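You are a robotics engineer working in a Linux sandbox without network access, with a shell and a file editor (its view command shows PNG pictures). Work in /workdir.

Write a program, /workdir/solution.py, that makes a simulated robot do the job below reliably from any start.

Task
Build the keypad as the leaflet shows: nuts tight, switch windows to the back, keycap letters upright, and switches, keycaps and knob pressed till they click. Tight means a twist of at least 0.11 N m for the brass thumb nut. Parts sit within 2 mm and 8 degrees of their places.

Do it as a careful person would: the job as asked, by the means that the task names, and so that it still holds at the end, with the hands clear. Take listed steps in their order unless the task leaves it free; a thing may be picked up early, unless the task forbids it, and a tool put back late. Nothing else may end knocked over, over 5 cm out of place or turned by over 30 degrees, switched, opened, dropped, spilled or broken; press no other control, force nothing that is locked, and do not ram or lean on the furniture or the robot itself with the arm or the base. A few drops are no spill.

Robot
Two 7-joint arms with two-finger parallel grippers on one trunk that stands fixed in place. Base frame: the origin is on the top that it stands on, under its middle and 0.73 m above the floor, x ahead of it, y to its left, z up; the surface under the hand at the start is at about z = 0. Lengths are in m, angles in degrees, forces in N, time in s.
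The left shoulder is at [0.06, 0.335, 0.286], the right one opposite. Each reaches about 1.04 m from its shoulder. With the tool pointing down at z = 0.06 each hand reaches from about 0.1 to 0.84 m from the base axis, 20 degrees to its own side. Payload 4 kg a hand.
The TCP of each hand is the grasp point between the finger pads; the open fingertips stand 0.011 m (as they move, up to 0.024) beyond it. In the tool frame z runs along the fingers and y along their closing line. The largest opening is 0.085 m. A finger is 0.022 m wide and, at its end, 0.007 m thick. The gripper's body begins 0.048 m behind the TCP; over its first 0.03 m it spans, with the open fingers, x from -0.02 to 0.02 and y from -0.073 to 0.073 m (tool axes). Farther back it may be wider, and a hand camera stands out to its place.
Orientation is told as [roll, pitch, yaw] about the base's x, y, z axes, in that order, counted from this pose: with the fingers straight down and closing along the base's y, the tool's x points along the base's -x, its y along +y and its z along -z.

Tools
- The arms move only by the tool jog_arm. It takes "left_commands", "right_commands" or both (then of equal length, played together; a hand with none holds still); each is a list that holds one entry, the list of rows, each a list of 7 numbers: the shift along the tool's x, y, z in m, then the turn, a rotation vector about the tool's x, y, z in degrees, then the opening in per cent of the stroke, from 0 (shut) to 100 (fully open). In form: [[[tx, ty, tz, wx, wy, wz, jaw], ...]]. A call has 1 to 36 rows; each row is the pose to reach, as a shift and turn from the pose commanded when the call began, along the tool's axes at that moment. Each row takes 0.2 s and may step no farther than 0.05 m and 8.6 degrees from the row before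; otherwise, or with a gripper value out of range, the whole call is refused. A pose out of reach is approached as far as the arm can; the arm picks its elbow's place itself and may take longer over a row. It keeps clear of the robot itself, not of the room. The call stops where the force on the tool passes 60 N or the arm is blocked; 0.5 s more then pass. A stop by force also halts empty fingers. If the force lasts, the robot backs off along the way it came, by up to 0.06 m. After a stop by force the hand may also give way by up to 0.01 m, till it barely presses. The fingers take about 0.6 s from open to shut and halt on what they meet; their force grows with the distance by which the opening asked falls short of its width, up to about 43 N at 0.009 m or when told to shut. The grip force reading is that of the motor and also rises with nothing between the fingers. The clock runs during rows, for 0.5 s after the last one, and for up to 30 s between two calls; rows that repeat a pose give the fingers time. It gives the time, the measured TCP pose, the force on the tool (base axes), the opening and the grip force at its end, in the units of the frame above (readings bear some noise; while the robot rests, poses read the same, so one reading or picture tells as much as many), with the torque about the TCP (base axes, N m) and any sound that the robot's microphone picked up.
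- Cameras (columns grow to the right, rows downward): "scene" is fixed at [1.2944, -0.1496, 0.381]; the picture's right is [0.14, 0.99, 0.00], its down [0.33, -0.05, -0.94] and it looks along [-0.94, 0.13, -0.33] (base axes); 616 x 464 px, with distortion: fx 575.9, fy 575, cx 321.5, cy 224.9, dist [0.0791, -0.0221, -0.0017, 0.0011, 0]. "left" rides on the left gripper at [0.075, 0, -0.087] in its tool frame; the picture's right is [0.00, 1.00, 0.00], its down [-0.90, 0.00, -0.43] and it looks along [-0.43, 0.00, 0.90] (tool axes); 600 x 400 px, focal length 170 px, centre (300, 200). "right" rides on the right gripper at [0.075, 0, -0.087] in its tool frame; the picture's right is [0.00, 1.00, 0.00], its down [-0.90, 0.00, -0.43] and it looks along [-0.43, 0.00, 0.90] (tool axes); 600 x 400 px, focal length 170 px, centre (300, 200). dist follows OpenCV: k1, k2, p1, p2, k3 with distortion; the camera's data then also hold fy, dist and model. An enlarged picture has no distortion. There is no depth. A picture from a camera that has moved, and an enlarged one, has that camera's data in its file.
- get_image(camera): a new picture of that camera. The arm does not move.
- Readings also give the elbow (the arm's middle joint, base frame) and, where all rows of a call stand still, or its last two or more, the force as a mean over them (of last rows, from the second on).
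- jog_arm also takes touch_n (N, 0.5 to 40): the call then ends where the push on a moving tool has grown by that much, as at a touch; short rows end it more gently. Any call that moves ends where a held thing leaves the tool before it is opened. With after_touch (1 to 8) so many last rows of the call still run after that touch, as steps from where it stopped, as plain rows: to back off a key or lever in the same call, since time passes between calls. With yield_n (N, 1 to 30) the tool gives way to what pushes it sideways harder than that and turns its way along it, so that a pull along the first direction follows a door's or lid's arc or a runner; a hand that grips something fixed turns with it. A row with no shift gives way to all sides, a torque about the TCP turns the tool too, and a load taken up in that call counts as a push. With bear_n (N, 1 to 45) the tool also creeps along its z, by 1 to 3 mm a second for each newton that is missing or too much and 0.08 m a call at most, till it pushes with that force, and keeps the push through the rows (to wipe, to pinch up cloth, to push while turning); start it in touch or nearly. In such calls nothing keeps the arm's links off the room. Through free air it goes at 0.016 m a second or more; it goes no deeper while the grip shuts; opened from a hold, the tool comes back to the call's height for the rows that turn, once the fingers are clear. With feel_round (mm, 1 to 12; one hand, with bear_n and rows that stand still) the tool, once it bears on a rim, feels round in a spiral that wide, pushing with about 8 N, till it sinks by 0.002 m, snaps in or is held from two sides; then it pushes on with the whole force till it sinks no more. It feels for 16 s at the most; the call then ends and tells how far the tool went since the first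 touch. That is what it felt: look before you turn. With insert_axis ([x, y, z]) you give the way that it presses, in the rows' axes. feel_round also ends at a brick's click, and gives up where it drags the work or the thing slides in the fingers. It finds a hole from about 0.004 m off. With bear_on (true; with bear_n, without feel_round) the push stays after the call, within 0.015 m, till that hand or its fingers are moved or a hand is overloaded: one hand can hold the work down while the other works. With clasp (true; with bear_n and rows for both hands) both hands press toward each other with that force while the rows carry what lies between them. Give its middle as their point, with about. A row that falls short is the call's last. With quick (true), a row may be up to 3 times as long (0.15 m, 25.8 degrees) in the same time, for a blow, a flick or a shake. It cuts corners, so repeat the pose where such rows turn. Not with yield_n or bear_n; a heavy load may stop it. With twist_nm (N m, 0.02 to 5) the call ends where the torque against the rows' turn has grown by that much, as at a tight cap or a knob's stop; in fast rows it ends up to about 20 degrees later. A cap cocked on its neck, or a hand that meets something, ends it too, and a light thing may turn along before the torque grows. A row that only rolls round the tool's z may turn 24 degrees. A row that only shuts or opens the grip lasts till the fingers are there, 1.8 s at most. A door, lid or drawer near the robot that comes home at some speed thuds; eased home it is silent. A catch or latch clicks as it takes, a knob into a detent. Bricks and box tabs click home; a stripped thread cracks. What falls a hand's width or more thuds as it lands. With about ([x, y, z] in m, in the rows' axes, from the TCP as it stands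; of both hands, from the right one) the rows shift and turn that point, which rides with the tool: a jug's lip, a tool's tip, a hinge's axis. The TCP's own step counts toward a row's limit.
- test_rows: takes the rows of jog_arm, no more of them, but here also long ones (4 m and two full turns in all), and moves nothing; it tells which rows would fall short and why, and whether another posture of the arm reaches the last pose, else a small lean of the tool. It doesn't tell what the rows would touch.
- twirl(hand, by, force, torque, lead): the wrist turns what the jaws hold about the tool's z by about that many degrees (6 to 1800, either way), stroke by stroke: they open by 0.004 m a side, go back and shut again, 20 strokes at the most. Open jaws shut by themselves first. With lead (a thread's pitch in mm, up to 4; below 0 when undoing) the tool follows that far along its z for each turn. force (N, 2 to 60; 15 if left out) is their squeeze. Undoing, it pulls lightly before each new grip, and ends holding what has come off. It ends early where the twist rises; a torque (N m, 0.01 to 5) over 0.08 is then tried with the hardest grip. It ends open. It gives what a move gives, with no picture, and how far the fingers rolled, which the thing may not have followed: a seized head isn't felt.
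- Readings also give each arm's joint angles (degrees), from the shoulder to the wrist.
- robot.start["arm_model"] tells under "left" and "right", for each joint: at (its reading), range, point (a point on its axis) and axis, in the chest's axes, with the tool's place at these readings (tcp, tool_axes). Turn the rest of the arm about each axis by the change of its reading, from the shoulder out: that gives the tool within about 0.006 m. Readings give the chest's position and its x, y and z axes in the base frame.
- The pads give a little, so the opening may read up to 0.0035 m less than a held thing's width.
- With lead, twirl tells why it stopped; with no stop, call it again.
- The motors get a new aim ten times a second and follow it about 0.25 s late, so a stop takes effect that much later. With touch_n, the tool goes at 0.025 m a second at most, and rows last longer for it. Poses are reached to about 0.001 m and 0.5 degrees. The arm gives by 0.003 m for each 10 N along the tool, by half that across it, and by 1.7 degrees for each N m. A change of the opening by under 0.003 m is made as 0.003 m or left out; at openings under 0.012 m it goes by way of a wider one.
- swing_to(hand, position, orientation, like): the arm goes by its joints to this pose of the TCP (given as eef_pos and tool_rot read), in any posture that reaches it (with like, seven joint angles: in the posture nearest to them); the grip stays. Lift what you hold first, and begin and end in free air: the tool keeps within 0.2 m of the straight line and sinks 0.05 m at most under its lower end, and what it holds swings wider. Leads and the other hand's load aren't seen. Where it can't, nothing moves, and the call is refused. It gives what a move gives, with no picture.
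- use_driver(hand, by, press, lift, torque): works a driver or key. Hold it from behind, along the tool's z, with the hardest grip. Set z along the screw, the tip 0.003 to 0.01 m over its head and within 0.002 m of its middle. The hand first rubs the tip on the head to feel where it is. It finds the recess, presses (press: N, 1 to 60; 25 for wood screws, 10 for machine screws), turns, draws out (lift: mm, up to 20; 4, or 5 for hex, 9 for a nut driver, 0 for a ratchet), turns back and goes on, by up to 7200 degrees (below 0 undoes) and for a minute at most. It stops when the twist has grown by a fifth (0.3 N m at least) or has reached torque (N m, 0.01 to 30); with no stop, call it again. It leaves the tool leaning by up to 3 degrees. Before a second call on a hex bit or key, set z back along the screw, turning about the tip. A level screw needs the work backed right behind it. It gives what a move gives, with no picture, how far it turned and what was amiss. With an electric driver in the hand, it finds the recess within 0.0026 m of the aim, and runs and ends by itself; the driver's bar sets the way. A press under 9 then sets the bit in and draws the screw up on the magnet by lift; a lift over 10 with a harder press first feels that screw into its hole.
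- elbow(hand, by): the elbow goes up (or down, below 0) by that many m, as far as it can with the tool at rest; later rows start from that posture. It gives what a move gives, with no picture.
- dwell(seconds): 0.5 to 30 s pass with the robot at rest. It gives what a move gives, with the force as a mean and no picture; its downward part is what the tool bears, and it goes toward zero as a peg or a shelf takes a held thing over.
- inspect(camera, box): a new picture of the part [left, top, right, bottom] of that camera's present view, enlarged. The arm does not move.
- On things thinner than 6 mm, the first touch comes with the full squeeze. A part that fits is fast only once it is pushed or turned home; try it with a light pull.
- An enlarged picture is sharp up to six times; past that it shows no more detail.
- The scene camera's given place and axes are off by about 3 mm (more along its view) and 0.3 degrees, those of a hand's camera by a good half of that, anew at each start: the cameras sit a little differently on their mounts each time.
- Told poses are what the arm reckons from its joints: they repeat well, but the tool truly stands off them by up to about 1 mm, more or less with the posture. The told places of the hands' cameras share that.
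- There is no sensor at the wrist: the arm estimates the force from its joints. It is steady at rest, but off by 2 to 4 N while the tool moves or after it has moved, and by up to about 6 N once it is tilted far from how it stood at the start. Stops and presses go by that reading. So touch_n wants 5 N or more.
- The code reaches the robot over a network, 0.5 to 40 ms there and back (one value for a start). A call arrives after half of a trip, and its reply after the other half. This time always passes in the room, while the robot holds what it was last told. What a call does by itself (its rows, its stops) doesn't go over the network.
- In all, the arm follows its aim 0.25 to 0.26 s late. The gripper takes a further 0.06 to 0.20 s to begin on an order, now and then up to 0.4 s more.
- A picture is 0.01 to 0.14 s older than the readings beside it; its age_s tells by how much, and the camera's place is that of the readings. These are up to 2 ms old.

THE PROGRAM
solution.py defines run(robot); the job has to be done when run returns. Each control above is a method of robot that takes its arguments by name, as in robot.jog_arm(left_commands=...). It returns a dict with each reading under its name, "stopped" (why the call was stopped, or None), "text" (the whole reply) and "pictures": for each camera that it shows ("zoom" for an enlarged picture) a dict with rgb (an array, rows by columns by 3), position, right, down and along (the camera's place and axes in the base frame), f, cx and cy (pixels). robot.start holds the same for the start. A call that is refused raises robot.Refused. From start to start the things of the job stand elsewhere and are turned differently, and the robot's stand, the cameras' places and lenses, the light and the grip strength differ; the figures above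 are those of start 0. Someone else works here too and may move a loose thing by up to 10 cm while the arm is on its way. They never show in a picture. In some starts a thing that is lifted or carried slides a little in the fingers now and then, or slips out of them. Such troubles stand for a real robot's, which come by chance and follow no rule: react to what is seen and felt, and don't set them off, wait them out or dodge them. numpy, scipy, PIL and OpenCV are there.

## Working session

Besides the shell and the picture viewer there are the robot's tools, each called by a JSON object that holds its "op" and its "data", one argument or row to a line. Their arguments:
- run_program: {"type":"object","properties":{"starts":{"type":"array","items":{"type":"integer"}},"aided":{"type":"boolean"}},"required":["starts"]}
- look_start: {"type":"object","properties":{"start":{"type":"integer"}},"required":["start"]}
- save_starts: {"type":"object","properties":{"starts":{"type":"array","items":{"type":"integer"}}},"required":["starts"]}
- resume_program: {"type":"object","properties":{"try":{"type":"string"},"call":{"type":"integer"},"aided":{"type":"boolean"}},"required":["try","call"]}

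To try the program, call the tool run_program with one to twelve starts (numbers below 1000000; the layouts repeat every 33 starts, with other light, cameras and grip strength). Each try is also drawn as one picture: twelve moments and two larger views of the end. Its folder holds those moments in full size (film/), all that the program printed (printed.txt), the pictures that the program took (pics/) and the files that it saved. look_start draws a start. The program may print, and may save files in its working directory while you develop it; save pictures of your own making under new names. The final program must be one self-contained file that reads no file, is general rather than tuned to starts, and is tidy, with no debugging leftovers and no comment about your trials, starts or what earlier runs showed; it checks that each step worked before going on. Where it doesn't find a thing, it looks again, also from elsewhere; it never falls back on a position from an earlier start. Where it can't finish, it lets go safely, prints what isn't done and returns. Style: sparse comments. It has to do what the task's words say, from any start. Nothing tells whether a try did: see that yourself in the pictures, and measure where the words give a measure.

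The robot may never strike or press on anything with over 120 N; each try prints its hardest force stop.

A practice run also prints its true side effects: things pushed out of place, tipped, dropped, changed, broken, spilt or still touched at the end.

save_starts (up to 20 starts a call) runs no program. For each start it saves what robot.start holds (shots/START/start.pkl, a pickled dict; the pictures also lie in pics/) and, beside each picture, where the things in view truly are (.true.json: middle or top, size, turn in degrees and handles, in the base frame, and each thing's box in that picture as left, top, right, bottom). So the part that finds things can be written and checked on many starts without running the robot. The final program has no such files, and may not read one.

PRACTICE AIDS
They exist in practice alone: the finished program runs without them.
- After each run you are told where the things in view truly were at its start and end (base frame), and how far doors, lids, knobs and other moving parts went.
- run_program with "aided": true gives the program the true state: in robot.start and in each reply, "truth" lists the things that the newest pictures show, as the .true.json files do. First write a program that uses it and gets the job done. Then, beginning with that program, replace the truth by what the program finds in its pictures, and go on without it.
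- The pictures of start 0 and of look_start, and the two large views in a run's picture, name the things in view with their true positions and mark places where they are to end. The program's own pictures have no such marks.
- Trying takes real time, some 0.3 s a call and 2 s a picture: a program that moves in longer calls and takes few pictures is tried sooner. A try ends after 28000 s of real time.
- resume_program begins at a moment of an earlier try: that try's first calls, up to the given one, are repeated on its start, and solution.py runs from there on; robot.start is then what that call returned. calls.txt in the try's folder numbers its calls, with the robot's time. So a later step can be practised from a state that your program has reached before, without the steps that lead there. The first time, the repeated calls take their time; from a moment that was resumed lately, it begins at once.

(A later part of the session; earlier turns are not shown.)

```bash
cd /workdir; sed -n 560,1080p solution.py
```

```text
        grid = pixels.reshape(-1, pixels.shape[-2], 2)
        return cv2.remap(image, grid, None, cv2.INTER_LINEAR).reshape(pixels.shape[:-1] + image.shape[2:])

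    def shows(self, pixels):
        return self.sample(self.free, pixels) > 0

    def paper(self):
        warmth = cv2.GaussianBlur(np.log((self.rgb[..., 0] + 1) / (self.rgb[..., 2] + 1)), (0, 0), 1)
        return ramp(warmth, 0.02, 0.07) * ramp(warmth, 0.2, 0.15) * ramp(self.grey, 100, 140)

    def likeness(self, paint):
        """Per pixel, a measure that is higher on that paint than beside it."""
        if paint not in self.maps:
            if paint in HUES:
                low, high = HUES[paint]
                inside = (high - low) / 2 - np.abs(wrap(self.hue - (low + high) / 2))
                self.maps[paint] = np.maximum(ramp(inside, -4, 4) * ramp(self.saturation, 0.1, 0.4),
                                              self.glare * (paint == "brass"))
            else:
                self.maps[paint] = np.log(self.grey + 8) * (2.5 if paint == "light" else -1.5)
        return self.maps[paint]


# ---------------------------------------------------------------- fitting shapes to pictures

def outline(shape, T, view, screens=()):
    """Samples of the shape's edges at which the picture should change its paint."""
    eye = apply(inv(T), view.place[:3, 3])
    sight = unit(eye - shape.at)
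    hidden_seam = shape.seam & (np.sum(shape.beyond * sight, 1) > 0)
    index = np.flatnonzero((np.sum(shape.facing * sight, 1) > 0.3 * shape.hole) & ~hidden_seam)
    if len(index):
        index = index[view.shows(view.project(apply(T, shape.at[index])))]
    if not len(index):
        return index, np.zeros((0, 2)), np.zeros(0, int)
    at, sight = shape.at[index], sight[index]
    across = unit(np.cross(shape.along[index], sight))
    across *= np.sign(np.sum(across * shape.outward[index], 1))[:, None]
    reach = norm(eye - at)
    inner, _ = shape.cast(eye, at - 0.02 * MM * shape.outward[index])
    outer, paint = shape.cast(eye, at + across * (2.5 * reach / view.f)[:, None])
    paint[shape.hole[index]] = -1
    keep = (inner > reach - 0.1 * MM) & (paint != shape.paint[index])
    keep &= shape.hole[index] | (outer > reach - 1.5 * MM)
    for other, S in screens:
        to_other = inv(S) @ T
        for side in (-2, 2):
            aim = at + across * (side * reach / view.f)[:, None]
            keep &= other.cast(apply(to_other, eye), apply(to_other, aim))[0] > reach - 1.5 * MM
    pixels = view.project(apply(T, at))
    tangent = unit(view.project(apply(T, at + 0.1 * MM * shape.along[index])) - pixels)
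    normal = tangent[:, ::-1] * [1, -1]
    normal *= np.sign(np.sum(normal * (view.project(apply(T, at + 0.1 * MM * across)) - pixels), 1))[:, None]
    return index[keep], normal[keep], paint[keep]


def match_edges(shape, T, view, span, screens=()):
    """For each visible edge sample: its index, image normal, the edge found and its strength."""
    index, normal, beside = outline(shape, T, view, screens)
    if not len(index):
        return index, normal, normal, np.zeros(0)
    pixels = view.project(apply(T, shape.at[index]))
    steps = np.arange(-span - 2, span + 3)
    line = pixels[:, None] + steps[None, :, None] * normal[:, None]
    lines = [line + k * (normal[:, ::-1] * [1, -1])[:, None] for k in (-1.2, 0, 1.2)]

    def profile(image, rows=slice(None)):
        return sum(view.sample(image, each[rows]) for each in lines) / 3

    rgb = profile(view.rgb)
    slope = norm(rgb[:, 2:] - rgb[:, :-2])
    level = rgb[:, 2:-2].mean(2) + 15
    score = np.minimum(slope[:, 1:-1] / level / 0.08, 1)
    own = shape.paint[index]
    cue = np.where((beside >= 0) & (beside < own), beside, own)
    for paint in np.unique(cue):
        rows = cue == paint
        if PAINTS[paint] == "metal":
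            score[rows] = np.tanh(slope[rows, 1:-1] / level[rows] / 0.15)
        elif PAINTS[paint] == "shade":
            score[rows] = 0
        else:
            like = profile(view.likeness(PAINTS[paint]), rows)
            drop = (like[:, :-4] - like[:, 4:]) * np.where(own[rows] == paint, 1, -1)[:, None]
            score[rows] *= np.tanh(np.maximum(drop, 0) / 0.5)
    free = view.shows(line)
    score *= (slope[:, 1:-1] >= slope[:, :-2]) & (slope[:, 1:-1] > slope[:, 2:]) & free[:, :-4] & free[:, 4:]
    best = np.argmax(score * np.exp(-0.7 * (steps[2:-2] / span) ** 2), 1)
    rows = np.arange(len(index))
    a, b, c = (slope[rows, best + k] for k in range(3))
    offset = best - span + np.clip(0.5 * (c - a) / np.maximum(2 * b - a - c, 1e-6), -0.5, 0.5)
    keep = (cue != PAINTS.index("shade")) & free[:, span] & free[:, span + 4]
    return index[keep], normal[keep], (pixels + offset[:, None] * normal)[keep], score[rows, best][keep]


def edge_terms(shape, T, view, match):
    """Residuals in pixels, their gradients by each point's position, and the points."""
    index, normal, found, _ = match
    points = apply(T, shape.at[index])
    pixels = view.project(points)
    depth = (points - view.place[:3, 3]) @ view.place[:3, 2]
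    gradient = np.column_stack([normal * view.f, -np.sum(normal * (pixels - view.centre), 1)]) / depth[:, None]
    return np.sum((pixels - found) * normal, 1), gradient @ view.place[:3, :3].T, points


def fit(shape, guess, views, spread, reach=3 * MM, axes=np.eye(3), screens=(), start=None):
    """Refines a pose on the pictures' edges; gives it with the share of edges that agree.

    spread is how far the guess may be off along and about the given axes (mm, degrees).
    """
    frame = np.kron(np.eye(2), axes.T) / np.r_[np.array(spread[:3]) * MM, np.radians(spread[3:])][:, None]
    T = guess if start is None else start
    scales = [view.f / norm(view.place[:3, 3] - apply(T, shape.middle)) for view in views]
    for share in (1, 0.7, 0.4, 0.2, 0, 0):
        spans = [int(np.clip(reach * share * scale, 3, 40)) for scale in scales]
        matches = [match_edges(shape, T, view, span, screens) for view, span in zip(views, spans)]
        for sharp in (0.5, 0.25, 0.15):
            middle = apply(T, shape.middle)
            H = frame.T @ frame
            g = H @ np.r_[middle - apply(guess, shape.middle), rotvec(T @ inv(guess))]
            for view, match, span in zip(views, matches, spans):
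                residual, gradient, points = edge_terms(shape, T, view, match)
                J = np.hstack([gradient, np.cross(points - middle, gradient)])
                weight = match[3] / (1 + (residual / (span * sharp)) ** 2) ** 2 / span
                H = H + J.T @ (J * weight[:, None])
                g = g + J.T @ (weight * residual)
            T = nudged(T, -np.linalg.solve(H, g), shape.middle)
    agree = [(np.abs(edge_terms(shape, T, view, match)[0]) < 1.5) & (match[3] > 0.2)
             for view, match in zip(views, matches)]
    agree = np.concatenate(agree)
    return T, agree.sum() / max(len(agree), 25)


def contrast(shape, poses, views):
    """For some poses near each other, how strongly the pictures change across the shape's edges."""
    scores = np.zeros(len(poses))
    for view in views:
        index, normal, _ = outline(shape, poses[len(poses) // 2], view)
        if len(index):
            pixels = view.project(shape.at[index] @ poses[:, :3, :3].swapaxes(1, 2) + poses[:, None, :3, 3])
            image = np.where(view.free[..., None], np.log(view.rgb + 8), np.nan)
            step = view.sample(image, pixels + 2.5 * normal) - view.sample(image, pixels - 2.5 * normal)
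            scores += np.nansum(np.tanh(2 * norm(step)), 1)
    return scores


class Patch:
    """The paints in a picture around a point, to be compared with those of a shape."""

    def __init__(self, view, point, paint):
        self.view, self.eye, self.paint = view, view.place[:3, 3], paint
        self.grid = np.dstack(np.mgrid[-33:34, -33:34] * 0.8 * MM) @ rot(swing(Z, unit(point - self.eye)))[:, :2].T
        value, coloured = view.rgb.max(2), view.likeness(paint if paint in HUES else "red")
        near = view.project(point + self.grid)
        value = value / np.average(view.sample(value, near) + 1, weights=view.sample(coloured, near) ** 4 + 1e-9)
        dark = ramp(value, 0.65, 0.4)
        self.evidence = (2 * np.dstack([coloured, dark, (1 - coloured) * (1 - dark)]) - 1) * view.free[..., None]
        self.evidence = np.float32(self.evidence)

    def compare(self, shape, T):
        """What is seen around the shape's middle, and what should be seen there."""
        grid = apply(T, shape.middle) + self.grid
        inner = grid[14:-14, 14:-14]
        paints = shape.cast(apply(inv(T), self.eye), apply(inv(T), inner.reshape(-1, 3)))[1].reshape(inner.shape[:2])
        dark, light = paints == PAINTS.index("dark"), paints == PAINTS.index("light")
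        wanted = np.dstack([(paints >= 0) & ~dark & ~light, 2 * dark, 2 * light])
        return self.view.sample(self.evidence, self.view.project(grid)), np.float32(wanted)

    def likeliest(self, shape, guesses, count):
        if self.paint not in HUES:
            return guesses[::2] + guesses[-1:]
        scored = []
        for T in guesses:
            _, score, _, (u, v) = cv2.minMaxLoc(cv2.matchTemplate(*self.compare(shape, T), cv2.TM_CCORR))
            scored.append((score, pose(self.grid[v + 19, u + 19]) @ T))
        return [T for _, T in sorted(scored, key=first)[-count:]]

    def rate(self, shape, T):
        """How much paint the shape accounts for, and what share of the shape is borne out."""
        core = self.view.project(apply(T, shape.middle) + self.grid[25:-25, 25:-25])
        if self.paint not in HUES:
            return (1, 1) if self.view.sample(self.view.saturation, core).mean() < 0.25 else (0, 0)
        if self.paint == "brass" and self.view.sample(self.view.likeness("yellow"), core).mean() < 0.25:
            return 0, 0  # mere wood
        seen, wanted = self.compare(shape, T)
        votes = seen[14:-14, 14:-14] * wanted
        return votes.sum(), votes.sum() / max(np.abs(votes).sum(), 100)


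def read_letter(part, T, view):
    """A keycap's pose, turned so that its letter is the way up that the picture shows."""
    if part.kind != "keycap" or angle(T[:3, 2], unit((view.place - T)[:3, 3])) > 65:
        return T
    z, ink, paint = part.shape.marks[0]
    image = view.rgb.min(2) if PAINTS[paint] == "light" else -view.rgb.max(2)

    def likeness(S):
        face = view.sample(image, view.project(apply(S, FACE + z * Z)))
        wide = 30 if part.paint == "purple" else 60
        return cv2.matchTemplate(face[67:-67, wide - 8:8 - wide], ink[75:-75, wide:-wide], cv2.TM_CCOEFF_NORMED).max()

    return max((T @ turn(Z, side) for side in part.sides[::1 + (part.paint == "purple")]), key=likeness)


# ---------------------------------------------------------------- the table from above

LEAFLET = placed(shift(y=-0.0965) @ turn(X, 62), bulk(210, (0, 300), (-170, 0)))
WALL = 0.12
BLOCK = bulk(118, 47.5, (0, 14))
REST = joined([bulk((-54, -44), 72, (0, 16)), bulk((44, 54), 72, (0, 16)), bulk(44, 5, (0, 16))])


def framed(x, y):
    """Pattern for an oblong of these half sizes (mm) that stands out along all its sides."""
    pattern = [(0.4, (-x, x), (-y, y))]
    for side, (weight, near, far) in itertools.product((1, -1), ((0.15, -8, -1), (-0.25, 2, 9))):
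        pattern += [(weight, sorted((side * (x + near), side * (x + far))), (-y, y)),
                    (weight, (-x, x), sorted((side * (y + near), side * (y + far))))]
    return pattern


class Spot:
    """Something small that has been seen but not yet told apart."""

    def __init__(self, point, paint, strength):
        self.point, self.paint, self.strength = point, paint, strength


class Chart:
    """Pictures laid onto the table, so that only what lies low agrees between them."""

    CELL = 2.5 * MM

    def __init__(self, views, level, area):
        xs, ys = (np.arange(low, high, self.CELL) for low, high in zip(*area))
        self.points = np.stack(np.broadcast_arrays(xs[:, None], ys, level), -1)
        self.views = [(view, np.float32(view.project(self.points))) for view in views]

    def stack(self, measure, hidden=()):
        """A measure in each picture, sorted; nan where a picture doesn't show the cell."""
        stack = np.empty((*self.points.shape[:2], len(self.views)), np.float32)
        for k, (view, pixels) in enumerate(self.views):
            free = view.free.copy()
            for box in hidden:
                view.fill(free, np.clip(hull(box), (-9, -9, 0), (9, 9, view.place[2, 3] - 0.05)), 0)
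            stack[..., k] = np.where(view.sample(free, pixels), view.sample(np.float32(measure(view)), pixels), np.nan)
            view.maps.clear()
        stack.sort()
        return stack

    def layer(self, measure, hidden=()):
        stack = self.stack(measure, hidden)
        count = np.isfinite(stack).sum(-1)
        return np.take_along_axis(stack, np.stack([(count - 1) // 2, count // 2], -1), -1).mean(-1)

    def leaflet(self, hidden):
        """Its foot is a straight edge of paper, behind which the pictures disagree."""
        paper, grey = self.stack(View.paper, hidden), self.stack(lambda view: view.grey + 8, hidden)
        layer = (paper[..., 0] + np.fmax.reduce(paper, -1) + ramp(np.fmax.reduce(grey, -1) / grey[..., 0], 1.25, 1.6)) / 2
        pattern = [(1, (-205, 205), (-91, -82)), (-1, (-205, 205), (-112, -97)),
                   (1, (-190, 190), (-80, 60)), (-1, (-205, 205), (-200, -112))]
        for side in (1, -1):
            pattern += [(0.3, sorted((side * 170, side * 205)), (-91, -78)), (-0.3, sorted((side * 220, side * 260)), (-95, -78))]
        eyes = np.array([view.place[:3, 3] for view, _ in self.views])
        return self.match(layer, pattern, range(-210, 31, 5), lambda back: self.points @ back + WALL > max(eyes @ back))

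    def table(self, hidden):
        """The area, cut back to the grey top."""
        saturation = self.layer(lambda view: view.saturation, hidden)
        area = []
        for axis, (line, inside) in enumerate(((self.points[:, 0, 0], 0.25), (self.points[0, :, 1], 0))):
            beyond = np.sum(saturation > 0.15, 1 - axis) > np.maximum(0.75 * np.isfinite(saturation).sum(1 - axis), 100)
            beyond[[0, -1]] = True
            area.append((line[beyond & (line < inside)].max() + 0.01, line[beyond & (line > inside)].min() - 0.01))
        return np.transpose(area)

    def match(self, layer, pattern, yaws=range(0, 180, 5), allowed=lambda back: True):
        """The best place for a pattern of weighted oblongs, with its score."""
        reach = np.ceil(max(np.hypot(np.abs(x).max(), np.abs(y).max()) for _, x, y in pattern) * MM / self.CELL)
        grid = np.mgrid[-reach:reach + 1, -reach:reach + 1] * self.CELL / MM
        layer = np.float32(np.nan_to_num(layer))

        def at(yaw):
            x, y = np.tensordot(turn(Z, -yaw)[:2, :2], grid, 1)
            boxes = [(weight, (x > xs[0]) & (x < xs[1]) & (y > ys[0]) & (y < ys[1])) for weight, xs, ys in pattern]
            scores = cv2.filter2D(layer, -1, sum(weight * box / box.sum() for weight, box in boxes),
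                                  borderType=cv2.BORDER_CONSTANT) * allowed(turn(Z, yaw)[:3, 1])
            return scores.max(), yaw, scores.argmax()

        rough = max(map(at, yaws))[1]
        score, yaw, cell = max(map(at, rough + np.arange(-3, 4)))
        return flat(*self.points.reshape(-1, 3)[cell, :2], 0, yaw), score

    def oblongs(self, layer, shape, least):
        """Up to three places where the shape's outline stands out, with their scores."""
        for _ in range(3):
            T, score = self.match(layer, framed(*shape.half[:2] / MM))
            if score < least:
                break
            yield T, score
            layer = layer * ~covered(self.points, placed(T, bulk(*shape.half / MM)))

    def spots(self, paint, hidden):
        def blur(layer, size):
            return cv2.GaussianBlur(np.float32(np.nan_to_num(layer)), (0, 0), size * MM / self.CELL)

        if paint == "metal":
            grey = np.log(self.layer(lambda view: view.grey, hidden) + 8)
            cells = np.indices(grey.shape)[::-1].transpose(1, 2, 0)
            inner, outer, far = (np.array([cv2.remap(grey, np.float32(cells + way[:2] / self.CELL), None, cv2.INTER_LINEAR)
                                           for way in circle(size, 0, sides=12)]) for size in (16, 26, 36))
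            steps = np.sort(ramp(np.nan_to_num(inner - outer - np.fmax(outer - far, 0)), 0, 0.15), 0)
            plain = blur(self.layer(lambda view: view.saturation), 6) < 0.15
            score = np.pad((blur(steps[2:8].mean(0), 1) * plain)[8:-8, 8:-8], 8)
        else:
            layer = self.layer(lambda view: view.likeness(paint), hidden)
            score = blur(layer, 4) - 1.5 * blur(layer, 25) / np.maximum(blur(np.isfinite(layer), 25), 0.1)
        peaks = (score > 0.3) & (score == cv2.dilate(score, np.ones((9, 9))))
        spots = [Spot(point, paint, strength) for point, strength in zip(self.points[peaks], score[peaks])]
        return sorted(spots, key=lambda spot: -spot.strength)[:6]


# ---------------------------------------------------------------- the arms

STROKE = 0.085
GIVE = 0.6 * MM
TIGHT = 0.2
UPPER_ARM, FOREARM, WRIST = 0.4208, 0.3143, 0.3095
POST_REACH = 0.104
COLUMN = joined([bulk(0, 0, (-50, 200), 49), bulk((-54, 0), 28, (0, 115)), bulk(0, 0, (230, 286), 56)])
CAMERA = shift(0.0757, 0, -0.087) @ turn(Y, -25.5) @ turn(Z, 90)


def about(axis, radians):
    """Batched rotations about coordinate axis 1 (y) or 2 (z)."""
    K = np.cross(np.eye(3), np.eye(3)[axis])
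    radians = np.asarray(radians)[..., None, None]
    return np.eye(3) + np.sin(radians) * K + (1 - np.cos(radians)) * K @ K


def hand_bulk(opening, closed=None):
    """The hand's boxes in the tool frame, over the fingers' way from one opening to another."""
    closed = opening if closed is None else closed
    tip, near, far = fingertip(closed) / MM, closed / 2 / MM, opening / 2 / MM
    fingers = [bulk(x, (side * near, side * (far + out)), (tip - high, tip - low))
               for x, out, low, high in ((8.5, 7, 0, 3), (11, 7, 2.5, 38), (7.5, 13.5, 6.5, 40), (20, 30, 40, 75))
               for side in (1, -1)]
    return joined(fingers, [bulk(20, 73, (-95, -48), 3), bulk((66, 98), 13, (-116, -82), 4),
                            bulk((-54, 66), 15, (-119, -81), 3), bulk((38, 82), 45, (-170, -133), 5),
                            bulk(0, 0, (-310, -125), 52)])


def shaky(joints):
    """With its shoulder and its wrist both straight, an arm can't hold the tool still."""
    return np.hypot(joints[..., 1], joints[..., 5]) < 20


def heard(reply, *sounds):
    return any(sound in str(reply.get("heard")) for sound in sounds)


class Arm:
    def __init__(self, robot, name, readings):
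        self.robot, self.name, self.readings = robot, name, readings
        self.side = 1 if name == "left" else -1
        model = robot.start["arm_model"][name]
        chest = pose(readings["chest position"], np.transpose(readings["chest axes"]))
        points, axes = apply(chest, model["point"]), unit(np.array(model["axis"]) @ chest[:3, :3].T)
        self.first, self.limits = np.array(model["at"]), np.array(model["range"])
        self.first_tool = chest @ pose(model["tcp"], Rotation.from_matrix(np.transpose(model["tool_axes"])).as_matrix())
        self.lines = np.stack([np.c_[points, np.ones(7)], np.c_[axes, np.zeros(7)]], 2)
        self.twists = np.zeros((7, 4, 4))
        self.twists[:, :3, :3] = np.cross(np.eye(3), axes[:, None])
        self.twists[:, :3, 3] = np.cross(points, axes)
        self.shoulder = np.r_[points[0, :2], points[1, 2]]
        self.column = placed(pose(self.shoulder * [1, 1, 0]), COLUMN)
        self.links = rod(0.62 * points[1] + 0.38 * points[3], points[3], 62), rod(points[3], points[5], 58)
        self.mount, self.mounts, self.white = np.eye(4), [], np.ones(3)
        self.aim, self.asked, self.busy, self.settled, self.clicked = self.tool, STROKE, False, True, False
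        self.load = self.hold = self.width = self.empty = self.popped_at = None

    @property
    def tool(self):
        R = Rotation.from_euler("xyz", self.read("tool_rot"), degrees=True).as_matrix()
        return pose(self.read("eef_pos"), R) @ DOWN

    @property
    def joints(self):
        return self.read("joint angles")

    @property
    def opening(self):
        return float(self.read("gripper_width"))

    def read(self, what):
        return np.array(self.readings[f"{self.name}_{what}"], float)

    def frames(self, joints):
        """How each link has moved since the start; the last entry is the tool's pose."""
        a = np.radians(joints - self.first)[..., None, None]
        steps = np.eye(4) + np.sin(a) * self.twists + (1 - np.cos(a)) * (self.twists @ self.twists)
        frames = list(itertools.accumulate(np.moveaxis(steps, -3, 0), np.matmul))
        return np.array(frames + [frames[-1] @ self.first_tool])

    def follow(self, joints, T):
        """The joints after the least motion that brings the tool to a pose nearby."""
        for _ in range(30):
            frames = self.frames(joints)
            error = np.r_[T[:3, 3] - frames[7, :3, 3], rotvec(T @ inv(frames[7]))]
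            if norm(error) < 1e-4:
                return joints
            points, axes = np.moveaxis((frames[:7] @ self.lines)[:, :3], 2, 0)
            J = np.c_[np.cross(axes, frames[7, :3, 3] - points), axes].T
            step = np.degrees(J.T @ np.linalg.solve(J @ J.T + 1e-5 * np.eye(6), error))
            joints = joints + step * min(1, 8 / np.abs(step).max())
        return np.full(7, np.nan)

    def leeway(self, joints):
        return np.nan_to_num(np.minimum(joints - self.limits[:, 0], self.limits[:, 1] - joints), nan=-99)

    def postures(self, T):
        """Rough joint angles for tool poses, for each swivel of the elbow and bend of the wrist that clears the post."""
        swivel = np.radians([0, 20, -20, 40, -40] * 2)
        bend = np.repeat([1, -1], 5)
        T = T[..., None, :, :]
        span = T[..., :3, 3] - WRIST * T[..., :3, 2] - self.shoulder
        with np.errstate(invalid="ignore"):
            q4 = np.arccos((norm(span) ** 2 - UPPER_ARM ** 2 - FOREARM ** 2) / (2 * UPPER_ARM * FOREARM))
        upper = (about(2, np.arctan2(span[..., 1], span[..., 0])) @ about(1, np.arccos(unit(span)[..., 2]))
                 @ about(2, swivel) @ about(1, -np.arctan2(FOREARM * np.sin(q4), UPPER_ARM + FOREARM * np.cos(q4))))
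        wrist = np.swapaxes(upper @ about(1, q4), -1, -2) @ T[..., :3, :3] @ about(2, np.pi)

        def angles(R, sign):
            return (np.arctan2(sign * R[..., 1, 2], sign * R[..., 0, 2]), sign * np.arccos(np.clip(R[..., 2, 2], -1, 1)),
                    np.arctan2(sign * R[..., 2, 1], -sign * R[..., 2, 0]))

        joints = np.stack(np.broadcast_arrays(*angles(upper, -np.sign(upper[..., 2, 0])), q4, *angles(wrist, bend)), -1)
        elbow, end = (self.shoulder + UPPER_ARM * upper[..., 2])[..., :2], (self.shoulder + span)[..., :2]
        along = np.clip(np.sum(end * (end - elbow), -1) / norm(end - elbow) ** 2, 0, 1)
        joints[(norm(end + along[..., None] * (elbow - end)) < POST_REACH) | shaky(np.degrees(joints))] = np.nan
        return np.degrees(joints) * [-self.side, 1, self.side, 1, self.side, 1, self.side]

    def reach(self, *poses):
        """The cost of passing through some poses in one posture (inf: it can't), and the joints at the first."""
        joints = np.array([self.postures(T) for T in poses])
        leeway = self.leeway(joints)
        cost = (np.sum(np.maximum(1 - leeway / [90, 25, 40, 22, 40, 25, 50], 0) ** 2, -1) * 4
                + (joints[..., 2] / 50) ** 2 + (joints[..., 4] / 100) ** 2).max(0)
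        cost[(leeway.min((0, -1)) < 4) | ~(np.ptp(joints, axis=0)[..., :6].max(-1) < 50)] = np.inf
        cost[~(np.ptp(joints[..., 6], axis=0) < 150)] = np.inf
        best = cost.argmin(-1)
        return cost.min(-1), np.take_along_axis(joints[0], best[..., None, None], -2)[..., 0, :]

    def bulk(self, joints, hand=None):
        frames = self.frames(joints)
        if hand is None:
            hand = joined(hand_bulk(self.opening), placed(self.hold, self.load.bulk) if self.load else [])
        return joined(placed(frames[2], self.links[0]), placed(frames[4], self.links[1]), placed(frames[7], hand))

    def call(self, control, **arguments):
        reply = getattr(self.robot, control)(**arguments)
        self.readings.update(reply)
        self.settled = False
        self.clicked |= heard(reply, "snap", "click")
        if heard(reply, "pop"):
            self.popped_at = apply(self.tool, fingertip(self.opening) * Z)
        if self.load and (self.opening < self.empty or "left the tool" in reply["text"]):
            lost, self.load, self.aim = self.load, None, self.tool
            raise lost.missing(self.tool @ self.hold)
        return reply

    def jog(self, poses, openings=None, **options):
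        """Rows count from the pose last commanded, so that pose is kept in aim."""
        rows = [[*step[:3, 3], *np.degrees(rotvec(step)), 100 * opening / STROKE]
                for step, opening in zip(inv(self.aim) @ poses, openings or itertools.repeat(self.asked))]
        reply = self.call("jog_arm", **{f"{self.name}_commands": [np.round(rows, 6).tolist()]}, **options)
        way, self.aim = unit((poses[-1] - self.aim)[:3, 3]), poses[-1]
        if reply["stopped"]:
            self.aim = pose(way * (way @ (self.tool - self.aim)[:3, 3])) @ self.aim
        off, turned = apart(self.aim, self.tool)
        if off > 2.5 * MM + GIVE * norm(self.read("contact_force")) or turned > 3:
            self.aim = self.tool
        return reply

    def move(self, T, pace=0.02, **options):
        """A straight move; pace is the length of a row."""
        way = inv(self.aim) @ T
        rows = int(np.clip(np.ceil(max(norm(way[:3, 3]) / pace, np.degrees(norm(rotvec(way))) / 6)), 1, 36))
        return self.jog([self.aim @ pose(way[:3, 3] * u, rot(rotvec(way) * u)) for u in np.arange(1, rows + 1) / rows],
                        **options)

    def rolled(self, degrees):
        return [self.aim @ turn(Z, a) for a in np.linspace(0, degrees, int(abs(degrees) / 23) + 2)]

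    def roll(self, degrees):
        return self.jog(self.rolled(degrees)[1:])

    def spin(self, degrees, opening):
        """Two quick strokes that turn what stands between the fingers."""
        way = self.rolled(degrees)
        return self.jog((way + way[::-1]) * 2, ([opening] * len(way) + [self.asked] * len(way)) * 2)

    def tighten(self, degrees):
        """One stroke with feeling; tells whether the twist rose to TIGHT."""
        start = self.aim
        reply = self.call("twirl", hand=self.name, by=float(degrees), lead=PITCH / MM, torque=TIGHT)
        self.aim = self.tool
        self.roll(heading(inv(self.aim) @ start))
        return "torque asked" in reply["text"]

    def grip(self, opening):
        self.asked = min(opening, STROKE)
        return self.jog([self.aim] * 2)

    def take(self, part, width):
        self.grip(width - 0.01 if width > 0.04 else 0)
        self.load, self.width, self.empty = part, width, 0.6 * self.asked + 0.4 * width

    def swing(self, joints, T=None):
        T = self.frames(joints)[7] if T is None else T
        angles = Rotation.from_matrix((T @ DOWN)[:3, :3]).as_euler("xyz", degrees=True)
```

```bash
cd /workdir; sed -n 1080,1580p solution.py
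```

```text
        angles = Rotation.from_matrix((T @ DOWN)[:3, :3]).as_euler("xyz", degrees=True)
        try:
            reply = self.call("swing_to", hand=self.name, position=T[:3, 3].tolist(), orientation=angles.tolist(),
                              like=joints.tolist())
            self.aim = self.tool if reply["stopped"] else T
        except self.robot.Refused:
            way = self.frames(np.linspace(self.joints, joints, int(np.abs(joints - self.joints).max() / 20) + 2))[7]
            for waypoint in [*way[1:-1], T]:
                reply = self.move(waypoint)
                if reply["stopped"]:
                    break
        if reply["stopped"] or apart(self.tool, T)[0] > 0.01:
            raise Trouble(f"the {self.name} arm did not get through")

    def picture(self, zoom=1, centre=(300, 200)):
        if not self.settled:
            self.jog([self.aim])
            self.settled = True
        half = np.array([300, 200]) / zoom
        centre = np.clip(np.round(centre), half, (600, 400) - half)
        reply = self.robot.inspect(camera=self.name, box=np.r_[centre - half, centre + half].tolist())
        return View(reply["pictures"]["zoom"], self.mount, self.white, self.tool, self.opening)

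    def look(self, point, zoom=6):
        seen = apply(inv(self.tool @ CAMERA), point)
        return self.picture(zoom, (300, 200) + 170 * seen[:2] / max(seen[2], MM))

    def balance(self, point):
        """Takes the table around a point for a middle grey."""
        self.white = self.white * np.median(self.look(point, 3.5).rgb, axis=(0, 1)) / 128

    def calibrate(self):
        """Finds the camera's seat from where it sees the open finger pads."""
        view = self.look(apply(self.tool, -5 * MM * Z), 3)
        view.free[:], view.place = 1, view.told
        pads, agreement = fit(pads_shape(STROKE + 0.1 * MM), self.tool, [view], (4, 4, 4, 0.2, 0.2, 0.2), 6 * MM)
        self.mounts.append((agreement, inv(view.told) @ self.tool @ inv(pads) @ view.told))
        best = max(agreement for agreement, _ in self.mounts)
        good = np.array([mount for agreement, mount in self.mounts if agreement > best - 0.1])
        self.mount = pose(np.median(good[:, :3, 3], 0), Rotation.from_matrix(good[:, :3, :3]).mean().as_matrix())


# ---------------------------------------------------------------- getting about

BACK, UP = shift(z=-0.05), shift(z=0.045)
LEANS = [(0, 0), (20, 0), (40, 0), (55, 0), (-20, 0), (-40, 70), (-40, -70)]
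TABLE = bulk(3000, 3000, (-200, 0))
POST = joined([bulk(20, 20, (-40, 15), 32), bulk(0, 0, (0, 70), 45), bulk((-95, 76), 26, (85, 107), 6),
               bulk(0, 0, (0, 1500), 32)])


class Bench:
    """The arms, what is known to stand around them, and the ways in between."""

    def __init__(self, robot):
        self.robot = robot
        readings = dict(robot.start)
        self.arms = [Arm(robot, name, readings) for name in HANDS]
        self.parts = kit()
        self.base = self.parts[0]
        self.fixtures = {"robot": joined(POST, *[arm.column for arm in self.arms])}
        self.area = np.array([(-0.1, -0.72), (1.05, 0.72)])
        self.spots, self.tried, self.dice = [], [], np.random.default_rng(0)

    def other(self, arm):
        return self.arms[arm is self.arms[0]]

    def fixed(self):
        return joined(*self.fixtures.values(), *[placed(part.at, part.bulk) for part in self.parts if part.mounted])

    def obstacles(self, without=None):
        parts = [placed(part.at, part.bulk) for part in self.parts if part.at is not None and part is not without]
        spots = [placed(pose(spot.point), bulk(6, 6, 6, 7)) for spot in self.spots if spot.strength > 0.4]
        return joined(TABLE, *self.fixtures.values(), *parts, *spots)

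    def route(self, arm, goal, obstacles, detours=0):
        """Joint waypoints to the goal and the room that they sweep, or None. Detours are waypoints drawn by chance."""
        def raised(joints, height):
            T = arm.frames(joints)[7]
            lift, outward = max(height - T[2, 3], 0), (T[:3, 3] - arm.shoulder) * [1, 1, 0]
            return arm.follow(joints, pose(lift * (Z - unit(outward) * (norm(outward) - 0.4))) @ T)

        def sweep(i, j):
            path = np.linspace(nodes[i], nodes[j], int(lengths[i, j] / 4))
            tcp = arm.frames(path)[7, :, :3, 3]
            if (norm(tcp - np.linspace(tcp[0], tcp[-1], len(tcp))).max() > 0.17
                    or tcp[:, 2].min() < tcp[[0, -1], 2].min() - 0.035 or shaky(path).any() and not shaky(path[0])):
                return None
            swept = arm.bulk(path)
            return swept if clearance(swept, obstacles) > (first_gap if i == 0 else 0.008) - 0.002 else None

        start = arm.joints
        first_gap = clearance(arm.bulk(start), obstacles, 0.008)
        nodes = [raised(joints, height) for height in (0.1, 0.17, 0.26, 0.36) for joints in (start, (start + goal) / 2, goal)]
        nodes += [arm.follow(joints, pose(0.07 * way + 0.03 * Z) @ arm.frames(joints)[7])
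                  for way in (X, -X, Y, -Y) for joints in (start, goal)]
        nodes += [joints + (-out, -lift, 0, fold, 0, 0, 0) for joints in np.linspace(start, goal, 5)
                  for out, lift, fold in ((20, 8, 0), (50, 20, 0), (0, 15, 0), (0, 40, 0), (0, 45, 25))]
        nodes += [np.array([bearing, 8, 0, 98, 0, 74, joints[6]]) for bearing in (0, 30) for joints in (start, goal)]
        nodes += [self.dice.normal(self.dice.choice([start, goal, *nodes[:12]]), self.dice.uniform(8, 30)) for _ in range(detours)]
        nodes = np.array([start, goal] + [joints for joints in nodes if arm.leeway(joints).min() > 3
                                          and clearance(arm.bulk(joints), obstacles) > 0.006])
        lengths = np.abs(nodes[:, None] - nodes).max(2) + norm(nodes[:, None, :4] - nodes[:, :4]) / 2 + 20
        checked = {}
        while True:
            before = dijkstra(lengths, indices=0, return_predecessors=True)[1]
            if before[1] < 0:
                return None
            chain = [1]
            while chain[0]:
                chain.insert(0, before[chain[0]])
            legs = list(zip(chain, chain[1:]))
            for leg in legs:
                if leg not in checked:
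                    checked[leg] = sweep(*leg)
                if checked[leg] is None:
                    lengths[leg] = np.inf
                    break
            else:
                return nodes[chain[1:]], joined(*[checked[leg] for leg in legs])

    def park(self, arm, room):
        """Takes an arm up and out of the given room."""
        other = self.other(arm)
        obstacles = joined(self.obstacles(), other.bulk(other.joints))
        options = []
        for (lean, elbow, wrist), bearing in itertools.product(
                ((8, 98, 74), (0, 85, 60), (-20, 100, 50), (28, 45, 102)), (-25, 0, -60, -90, 12, 25)):
            joints = np.array([bearing, lean, 0, elbow, 0, wrist, np.clip(arm.joints[6], -90, 90)])
            gap = clearance(arm.bulk(joints), room, 0.1)
            if gap > 0 and clearance(arm.bulk(joints), obstacles, 0.012) >= 0.012:
                options.append((np.abs(joints - arm.joints).max() / 4000 - gap, joints))
        for detours, (_, joints) in itertools.product((0, 100), sorted(options, key=first)):
            way = self.route(arm, joints, obstacles, detours)
            if way:
                return self.drive(arm, way[0])
        raise Trouble(f"the {arm.name} arm can't make way")

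    def drive(self, arm, waypoints, T=None):
        for k, joints in enumerate(waypoints, 1):
            arm.swing(joints, T if k == len(waypoints) else None)

    def travel(self, arm, T, joints):
        """Brings the tool to a pose in free air, in about the given posture."""
        goal = arm.follow(joints, T)
        other = self.other(arm)
        obstacles = joined(self.obstacles(), placed(np.eye(4), other.bulk(other.joints), 5 * MM) if other.busy else [])
        way = arm.leeway(goal).min() > 1 and (self.route(arm, goal, obstacles) or self.route(arm, goal, obstacles, 100))
        if not way:
            self.tried += [T, T @ inv(BACK), inv(UP) @ T] * 3
            raise Trouble(f"the {arm.name} arm has no free way")
        room = joined(way[1], placed(shift(z=-0.06), arm.bulk(goal)))
        if not other.busy and clearance(other.bulk(other.joints), room, 0.04) < 0.04:
            try:
                self.park(other, room)
            except Trouble:
                self.park(arm, other.bulk(other.joints))
                raise
        self.drive(arm, way[0], T)

    def staleness(self, tools, reach):
        """A cost for tool poses like those that have been tried in vain."""
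        return sum(np.exp(-(norm(tools[..., :3, 3] - T[:3, 3]) / reach) ** 2
                          - 3 * np.sum((tools - T)[..., :3, :3] ** 2, (-1, -2))) for T in self.tried)

    def vantage(self, point, distance):
        """Takes a hand to where its camera faces a point, if it can from a new side; gives that arm."""
        options = []
        for arm in self.arms:
            across = unit(np.cross(point - arm.shoulder, Z))
            for (lean, skew), farther in itertools.product(LEANS, (0, 0.06, 0.14)):
                leaning = pose(point) @ turn(apply(turn(Z, skew), across), lean)
                T = np.array([leaning @ turn(Z, yaw) @ DOWN @ shift(z=0.1 - distance - farther) for yaw in range(0, 360, 30)])
                cost, joints = arm.reach(T)
                cost += (np.abs(joints - arm.joints).max(1) / 60 + (abs(lean) + abs(skew)) / 12 + farther * 35
                         + 6 * self.staleness(T, 0.04))
                options += [(c, arm, t, q) for c, t, q in zip(cost, T, joints) if c < np.inf]
        obstacles = self.obstacles()
        for _, arm, T, joints in sorted(options, key=first):
            if clearance(arm.bulk(joints), obstacles, 0.02) >= 0.02:
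                self.tried.append(T)
                self.travel(arm, T, joints)
                return arm
        raise Trouble("no hand can look there")


# ---------------------------------------------------------------- finding things

STATIONS = [((34, 0, 0, 95, 0, 85, 146), (45, 45)), ((22.5, 18, 0, 75, 0, 87, 67.5), (90,))]
LEVEL = (5, 5, 0.1, 0.03, 0.03, 5)


class Finder(Bench):
    def survey(self):
        """Looks the table over from high up."""
        arms, views = sorted(self.arms, key=lambda arm: arm.side * arm.tool[1, 3]), []
        fresh = "leaflet" not in self.fixtures
        for arm in arms if fresh else ():
            arm.move(shift(z=0.36 - arm.aim[2, 3]) @ arm.aim, 0.03)
        for joints, rolls in STATIONS:
            for arm in arms:
                self.travel(arm, arm.frames(np.array(joints))[7], np.array(joints))
                arm.grip(STROKE)
            for arm, roll in itertools.product(arms, (0, *rolls)):
                if roll:
                    arm.roll(-arm.side * roll)
                if not arm.mounts:
                    arm.balance((0.25, 0, 0))
                if fresh:
                    arm.calibrate()
                views += [arm.picture(2, (column, 105)) for column in (150, 450)]
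        if fresh:
            self.find_room(views)
        self.read_chart(views, self.area)

    def find_room(self, views):
        leaflet, score = Chart(views, 0.006, self.area).leaflet(self.fixtures["robot"])
        if score < 1.4 - 0.2 * self.base.tries:
            raise Trouble("the leaflet is not to be seen")
        wall = turn(Z, 90 * round(heading(leaflet) / 90))
        wall = wall @ shift(y=max(wall[:3, 1] @ leaflet[:3, 3] + WALL, self.arms[0].shoulder[1] + 0.09))
        self.fixtures.update(leaflet=placed(leaflet, LEAFLET, 3 * MM), wall=placed(wall, bulk(3000, (0, 500), (0, 2000))))
        before = np.sort(apply(wall, [(-9, -9, 0), (9, 0, 0)])[:, :2], 0)
        self.area = Chart(views, 0, np.clip(self.area, *before)).table(self.tall())

    def tall(self):
        return joined(placed(np.eye(4), self.fixtures["robot"], -2 * MM), self.fixtures["leaflet"])

    def read_chart(self, views, area):
        """Places the large things that are not yet known, and lists the small ones in the area."""
        chart, tall = Chart(views, 0.013, area), self.tall()
        grey = chart.layer(lambda view: view.grey, tall)
        shade = grey / (cv2.medianBlur(np.uint8(np.nan_to_num(np.clip(grey, 0, 255), nan=128)), 121) + 1.0)
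        dark = ramp(shade, 1, 0.35) * (chart.layer(lambda view: view.saturation) < 0.3)
        if "block" not in self.fixtures:
            found = [(score * agreement, placed(T, BLOCK)) for guess, score in chart.oblongs(dark, block_shape(), 0.3)
                     for T, agreement in [fit(block_shape(), guess, views, LEVEL, 8 * MM)]]
            self.fixtures["block"] = max(found, key=first)[1] if found else joined([])
            bars = [(1 / 3, *(np.c_[box[:2, 3] - box[3, :2], box[:2, 3] + box[3, :2]] / MM)) for box in REST]
            rest, score = chart.match(chart.layer(lambda view: view.likeness("wood"), tall), bars)
            self.fixtures["rest"] = placed(rest, REST if score > 0.35 else [])
        dark[covered(chart.points, self.fixtures["block"], 4 * MM)] = 0
        layers = dark, chart.layer(lambda view: view.likeness("green"), tall), ramp(shade, 1.05, 1.25)
        for part, layer, least in zip(self.parts, layers, (0.22, 0.4, 0.4)):
            if part.at is None:
                found = [(score * agreement / 2 ** sum(norm(T[:2, 3] - point[:2]) < 0.04 for point in part.not_at), T)
                         for guess, score in chart.oblongs(layer, part.shape, least)
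                         for agreement, T in [self.catch(part, self.put_down(part, guess), views)]]
                part.at, part.known = max(found, key=first)[1] if found else None, False
        low = Chart(views, 0.008, area)
        for paint in (*KEYS, "metal"):
            alike = {"red": ["dark"], "yellow": ["dark", "brass"], "metal": PAINTS}.get(paint, []) + [paint]
            hidden = [placed(part.at, part.bulk) for part in self.parts if part.at is not None and part.paint in alike]
            hidden = joined(tall, placed(np.eye(4), joined(self.fixtures["rest"] if "dark" in alike else [], *hidden), 3 * MM))
            self.note((chart if paint == "metal" else low).spots(paint, hidden))

    def note(self, spots):
        for new in spots:
            same = [spot for spot in self.spots if spot.paint == new.paint and norm((spot.point - new.point)[:2]) < 0.008]
            self.spots = [spot for spot in self.spots if spot not in same] + [max([new] + same, key=lambda spot: spot.strength)]

    def slabs(self, part):
        """The things that the part may be lying on."""
        large = [p for p in self.parts[:3] if p.at is not None and p is not part and (part.small or p.mounted)]
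        return joined(self.fixtures["block"], self.fixtures["rest"], *[placed(p.at, p.bulk[0]) for p in large])

    def levels(self, part, T, reach):
        middle = apply(T, part.shape.middle)
        levels = [0] + [box[2, 3] + box[3, 2] for box in self.slabs(part) if covered(middle, [box], reach)]
        if self.base.at is not None and norm((apply(self.base.at, part.seat[:3, 3]) - middle)[:2]) < 6 * MM:
            levels += [part.seat[2, 3] + part.proud] * self.parts[2].mounted
        return levels

    def put_down(self, part, T):
        return shift(z=max(self.levels(part, T, 0.045 * (part.kind == "plate"))) - part.foot(T)) @ T

    def refine(self, part, T, views):
        """Fits a loose part freely, then as lying squarely if that suits the pictures about as well."""
        screens = [(p.shape, p.at) for p in self.parts if p is not part and p.at is not None and (p.known or p.mounted)
                   and norm(p.middle - T[:3, 3]) < p.shape.half[0] + part.shape.half[0] + 0.012]
        if part is self.base:
            return fit(part.detail, T, views, LEVEL, screens=screens)
        free, agreement = fit(part.shape, T, views, (6, 6, 8, 15, 15, 10), screens=screens)
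        sunk = part.foot(free) < -MM
        for seed, most in ((free, 12 + 10 * sunk if part.small else 2.5), (T, 0.5 * part.known)):
            tip = min((swing(seed[:3, :3] @ rest[2, :3], Z) for rest in part.rests), key=norm)
            square = nudged(seed, np.r_[0, 0, 0, tip], part.shape.middle)
            drop = min((level - part.foot(square) for level in self.levels(part, seed, part.shape.half[0])), key=abs)
            if np.degrees(norm(tip)) < most and -6 * MM < drop < 16 * MM:
                sight = unit((views[-1].place - seed)[:3, 3])
                square, as_square = fit(part.shape, pose(drop * sight / sight[2]) @ square, views, LEVEL,
                                        MM if seed is free else 3 * MM, screens=screens)
                if as_square > agreement - (0.3 if sunk or part.small and seed is free and norm(tip) < 0.07 else 0.15):
                    return square, as_square
        return free, agreement

    def catch(self, part, T, views):
        """Fits a large part from a rough guess."""
        spread = LEVEL if part is self.base else (9, 9, 9, 15, 6, 6)
        return self.refine(part, fit(part.shape, T, views, spread, 14 * MM, T[:3, :3])[0], views)[::-1]

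    def locate(self, part, views):
        """Where a large part lies and which way round, or None if the pictures leave that in doubt."""
        found, steps = [], np.linspace(-15, 15, 21) * MM
        moves = np.array([flat(x, y, 0, yaw) for x in steps for y in steps for yaw in range(-6, 7)])
        for guess in (part.at, part.at @ turn(Z, 180)):
            fits = [max((self.catch(part, guess @ shift(x), views) for x in (0, -0.01, 0.01)), key=first)]
            poses = fits[0][1] @ moves
            fits += [self.refine(part, T, views)[::-1] for T in poses[np.argsort(contrast(part.shape, poses, views))[-12:]]]
            found.append(max(((agreement * contrast(part.shape, T[None], views)[0], agreement, T) for agreement, T in fits),
                             key=first))
        (second, *_), (best, agreement, T) = sorted(found, key=first)
        return T if agreement > 0.55 and best > 1.2 * second else None

    def identify(self, candidates, point, view):
        """Which of the small parts lies near the point, and how; None if none does."""
        def rated(part, T):
            T, agreement = self.refine(part, T, [view])
            area, share = patches[part].rate(part.shape, T)
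            return area * agreement * (1 + 0.1 * T[:2, 2] @ part.laid_to), min(agreement, share), part, T

        patches, found = {part: Patch(view, point, part.paint) for part in candidates}, []
        for upright in (True, False):
            for part in candidates:
                level = max(self.levels(part, pose(point), 0))
                leaning = [part.lying(tilt, side) for tilt in (40, 70) for side in part.sides]
                guesses = [flat(*point[:2], level, yaw) @ rest for rest in (part.rests[:1] if upright else leaning + part.rests[1:])
                           for yaw in range(0, 1 if len(part.twins) > 1 and abs(rest[2, 2]) > 0.99 else 360, 18)]
                found += [rated(part, T) for T in patches[part].likeliest(part.shape, guesses, 2 if upright else 8)]
            *_, part, T = max(found, key=first)
            turned = [read_letter(part, T, view)] if part.kind == "keycap" else [T @ turn(Z, side) for side in part.sides]
            if len(part.twins) > 1:
                turned.insert(0, nudged(T, np.r_[0, 0, 0, np.pi * T[:3, 0]], part.shape.middle))
            _, quality, part, T = max((rated(part, T) for T in turned), key=first)
            if quality > (0.7 if upright else 0.56):
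                return part, T
        return None

    def views(self, arm, part, T):
        if part.small:
            return [arm.look(apply(T, part.shape.middle))]
        return [arm.look(apply(T, part.shape.middle + x * X), 3.5) for x in (-0.07, 0, 0.07)]

    def find(self, part):
        """Looks for a loose part until it has been seen from close by."""
        if part.known or self.search(part):
            return
        (x0, y0), (x1, y1) = self.area
        last = [] if part.missed_at is None else [part.missed_at]
        grid = [np.array([x, y, 0]) for y in np.linspace(y0 + 0.15, y1 - 0.15, 4) for x in np.arange(0.18, x1 - 0.1, 0.3)]
        for place in last + [None] + last + grid:
            with suppress(Trouble):
                self.survey() if place is None else self.rummage(part, place)
            if self.search(part):
                return
        part.tries += 4
        raise Trouble(f"the {part.name} is not to be found")

    def rummage(self, part, place):
        """Looks round a place. Where the part went missing, its paint counts even if it may be another thing's."""
        views = [self.vantage(place, 0.3).look(place, 1.8)]
        area = np.clip([place[:2] - 0.17, place[:2] + 0.17], *self.area)
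        self.read_chart(views, area)
        if part.small and place is part.missed_at:
            keypad, seat = placed(self.base.at, self.base.bulk[0]), apply(self.base.at @ part.seat, part.shape.middle)
            points = [spot.point for level in (0.008, 0.03) for spot in Chart(views, level, area).spots(part.hue, self.tall())
                      if covered(spot.point, keypad) == (level > 0.01)]
            points += [seat] if norm(seat - place) < 0.04 else []
            self.note(Spot(point, part.hue, 0.3 - norm(point - place)) for point in points)

    def search(self, part):
        if part.small:
            for spot in sorted(self.spots, key=lambda spot: -spot.strength):
                if spot.paint == part.hue and spot in self.spots and not part.known:
                    self.study(spot)
        elif part.at is not None:
            T = None
            with suppress(Trouble):
                T = self.locate(part, self.views(self.vantage(part.middle, 0.24), part, part.at)[::2])
            if T is None:
                part.not_at.append(part.middle)
                part.missed_at = part.middle
            else:
                part.not_at.clear()
            part.at, part.known = T, T is not None
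        return part.known

    def study(self, spot):
        """Finds out from close by what a spot is."""
        paints = [spot.paint] + ["brass"] * (spot.paint == "yellow")
        loose = sorted((part for part in self.parts[3:] if part.paint in paints and not part.mounted), key=lambda p: p.known)
        try:
            view = self.vantage(spot.point, 0.19).look(spot.point)
        finally:
            self.spots.remove(spot)
        found = loose and self.identify(list({part.kind: part for part in loose[::-1]}.values()), spot.point, view)
        if found and not self.inside_keypad(*found):
            part, part.at = found
            part.known = True
            self.spots = [spot for spot in self.spots if norm((spot.point - part.middle)[:2]) > 0.012]

    def inside_keypad(self, part, T):
        mounted = [placed(p.at, p.bulk) for p in self.parts if p.mounted and (p.small or p is self.base)]
        return clearance(placed(pose(apply(T, part.shape.middle)), bulk(0, 0, 0)), joined(mounted[0][0], *mounted[1:])) < MM

    def forget(self, part):
        """Has a loose part looked at anew before it is handled."""
        part.missed_at, part.laid_to, part.known = part.middle, part.at[:2, 2], False
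        if part.small:
            self.spots.append(Spot(part.middle, part.hue, 9))
            part.at = None

    def compare(self, arm, part):
        """The part's pose in a fresh look at where it should be, and how well the pictures bear that out."""
        views = self.views(arm, part, part.at)
        for box in self.slabs(part) if part.small else ():
            ends = apply(inv(box), [part.middle, views[0].place[:3, 3]])
            if not np.any((ends.min(0) > box[3, :3]) | (ends.max(0) < -box[3, :3])):
                views[0].cover(hull(box))
        T, quality = self.refine(part, part.at, views)
        if part.small:
            quality = min(quality, Patch(views[0], part.middle, part.paint).rate(part.shape, T)[1])
        return T, quality

    def review(self, arm, part):
        """Checks that a loose part still lies where it was seen. If it was found there anew, a poor view doesn't count."""
        T, quality = self.compare(arm, part)
        if quality > 0.55:
            part.at = T
        elif not part.found_anew:
            raise part.missing(part.at)


# ---------------------------------------------------------------- picking and placing

PLAY = 4 * MM
Stance = namedtuple("Stance", "cost arm at grip width play joints")


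class Handler(Finder):
    def crowding(self, stance, part, obstacles):
        """A cost for how near the hand comes to things; inf if it would touch any."""
        T, opening = stance.at @ stance.grip, stance.width + 2 * stance.play
        hand, around = hand_bulk(opening, max(stance.width - 2 * MM, 0)), hand_bulk(opening, stance.width + 2 * MM)
        near = gaps(placed(T, hand), obstacles, 3 * MM)
        if (near.min() < 0.1 * MM or not stance.arm.load and clearance(placed(stance.grip, around), part.bulk) < 0.5 * MM
                or clearance(placed(np.array([T @ BACK, UP @ T]), hand), obstacles) < 0.009):
            return np.inf
        elbow_room = clearance(stance.arm.bulk(stance.joints, []), obstacles, 0.04)
        return np.sum((1 - near / (3 * MM)) ** 2) + (4 - 100 * elbow_room if elbow_room > 0.01 else np.inf)

    def cheapest(self, part, arms, poses, grips, widths, costs, play, onward=lambda arm, i, k: 0):
        """The best way for a hand to hold a part in one of some poses, or None."""
        tools, obstacles, options, best = poses[:, None] @ grips, self.obstacles(part), [], None
        costs = costs + np.where(lowest(placed(tools, hand_bulk(max(widths) + 2 * play, max(widths)))) > 0.6 * MM, 0, np.inf)
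        i, k = np.nonzero(np.isfinite(costs))
        for arm in arms:
            T = tools[i, k]
            cost, joints = arm.reach(T, T @ BACK, UP @ T)
            cost += costs[i, k] + np.abs(joints - arm.joints).max(-1) / 200 + self.staleness(T, 0.01)
            options += [(cost[n], arm, n, joints[n]) for n in np.flatnonzero(np.isfinite(cost))]
        limit = np.inf
        for cost, arm, n, joints in sorted(options, key=first):
            if cost >= limit:
                break
            stance = Stance(cost, arm, poses[i[n]], grips[k[n]], widths[k[n]], play, joints)
            cost += self.crowding(stance, part, obstacles)
            cost += onward(arm, i[n], k[n]) if cost < limit else 0
            if cost < limit:
                T = tools[i[n], k[n]]
                path = np.array([arm.follow(joints, each) for each in (T, T @ BACK, UP @ T)])
                if arm.leeway(path).min() > 3 and clearance(arm.bulk(path, []), obstacles) >= 0.01:
                    limit, best = cost, stance._replace(cost=cost)
        return best

    def seating(self, arm, part, grip, width):
        """How a hand with this grip brings the part onto its seat, or None."""
        if part is self.base or angle(grip[:3, 2], -Z) > 15:
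            return None
        return self.cheapest(part, [arm], self.base.at @ part.seat @ part.twins, grip[None], [width], 0, MM)

    def releases(self, poses, grips, width):
        """For each pose with each grip, how far the part would fall when let go of, and the cost."""
        tools = poses[:, None] @ grips
        tilt, lean = np.degrees(np.arccos(np.clip(np.broadcast_arrays(poses[:, None, 2, 2], -tools[..., 2, 2]), -1, 1)))
        fall = np.maximum(0.8 * MM - lowest(placed(tools, hand_bulk(width + 2 * PLAY, width))), 0)
        level = np.abs(tools[..., 2, 1]) < 0.15
        return fall, np.where(level & (fall < 4 * MM), tilt / 5 + (lean / 45) ** 2 + fall / MM, np.inf)

    def grasps(self, part):
        """Two finders of grasps for a part at a pose: with one it goes straight to its seat, with the other aside."""
        @cache
        def seating(arm, k):
            stance = self.seating(arm, part, part.grips[k], part.widths[k])
            return stance.cost if stance else np.inf

        def straight(T, play):
            return self.cheapest(part, self.arms, T @ part.twins, part.grips, part.widths,
                                 np.where(part.straight, part.costs, np.inf), play, lambda arm, i, k: seating(arm, k))

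        def aside(T, play):
```

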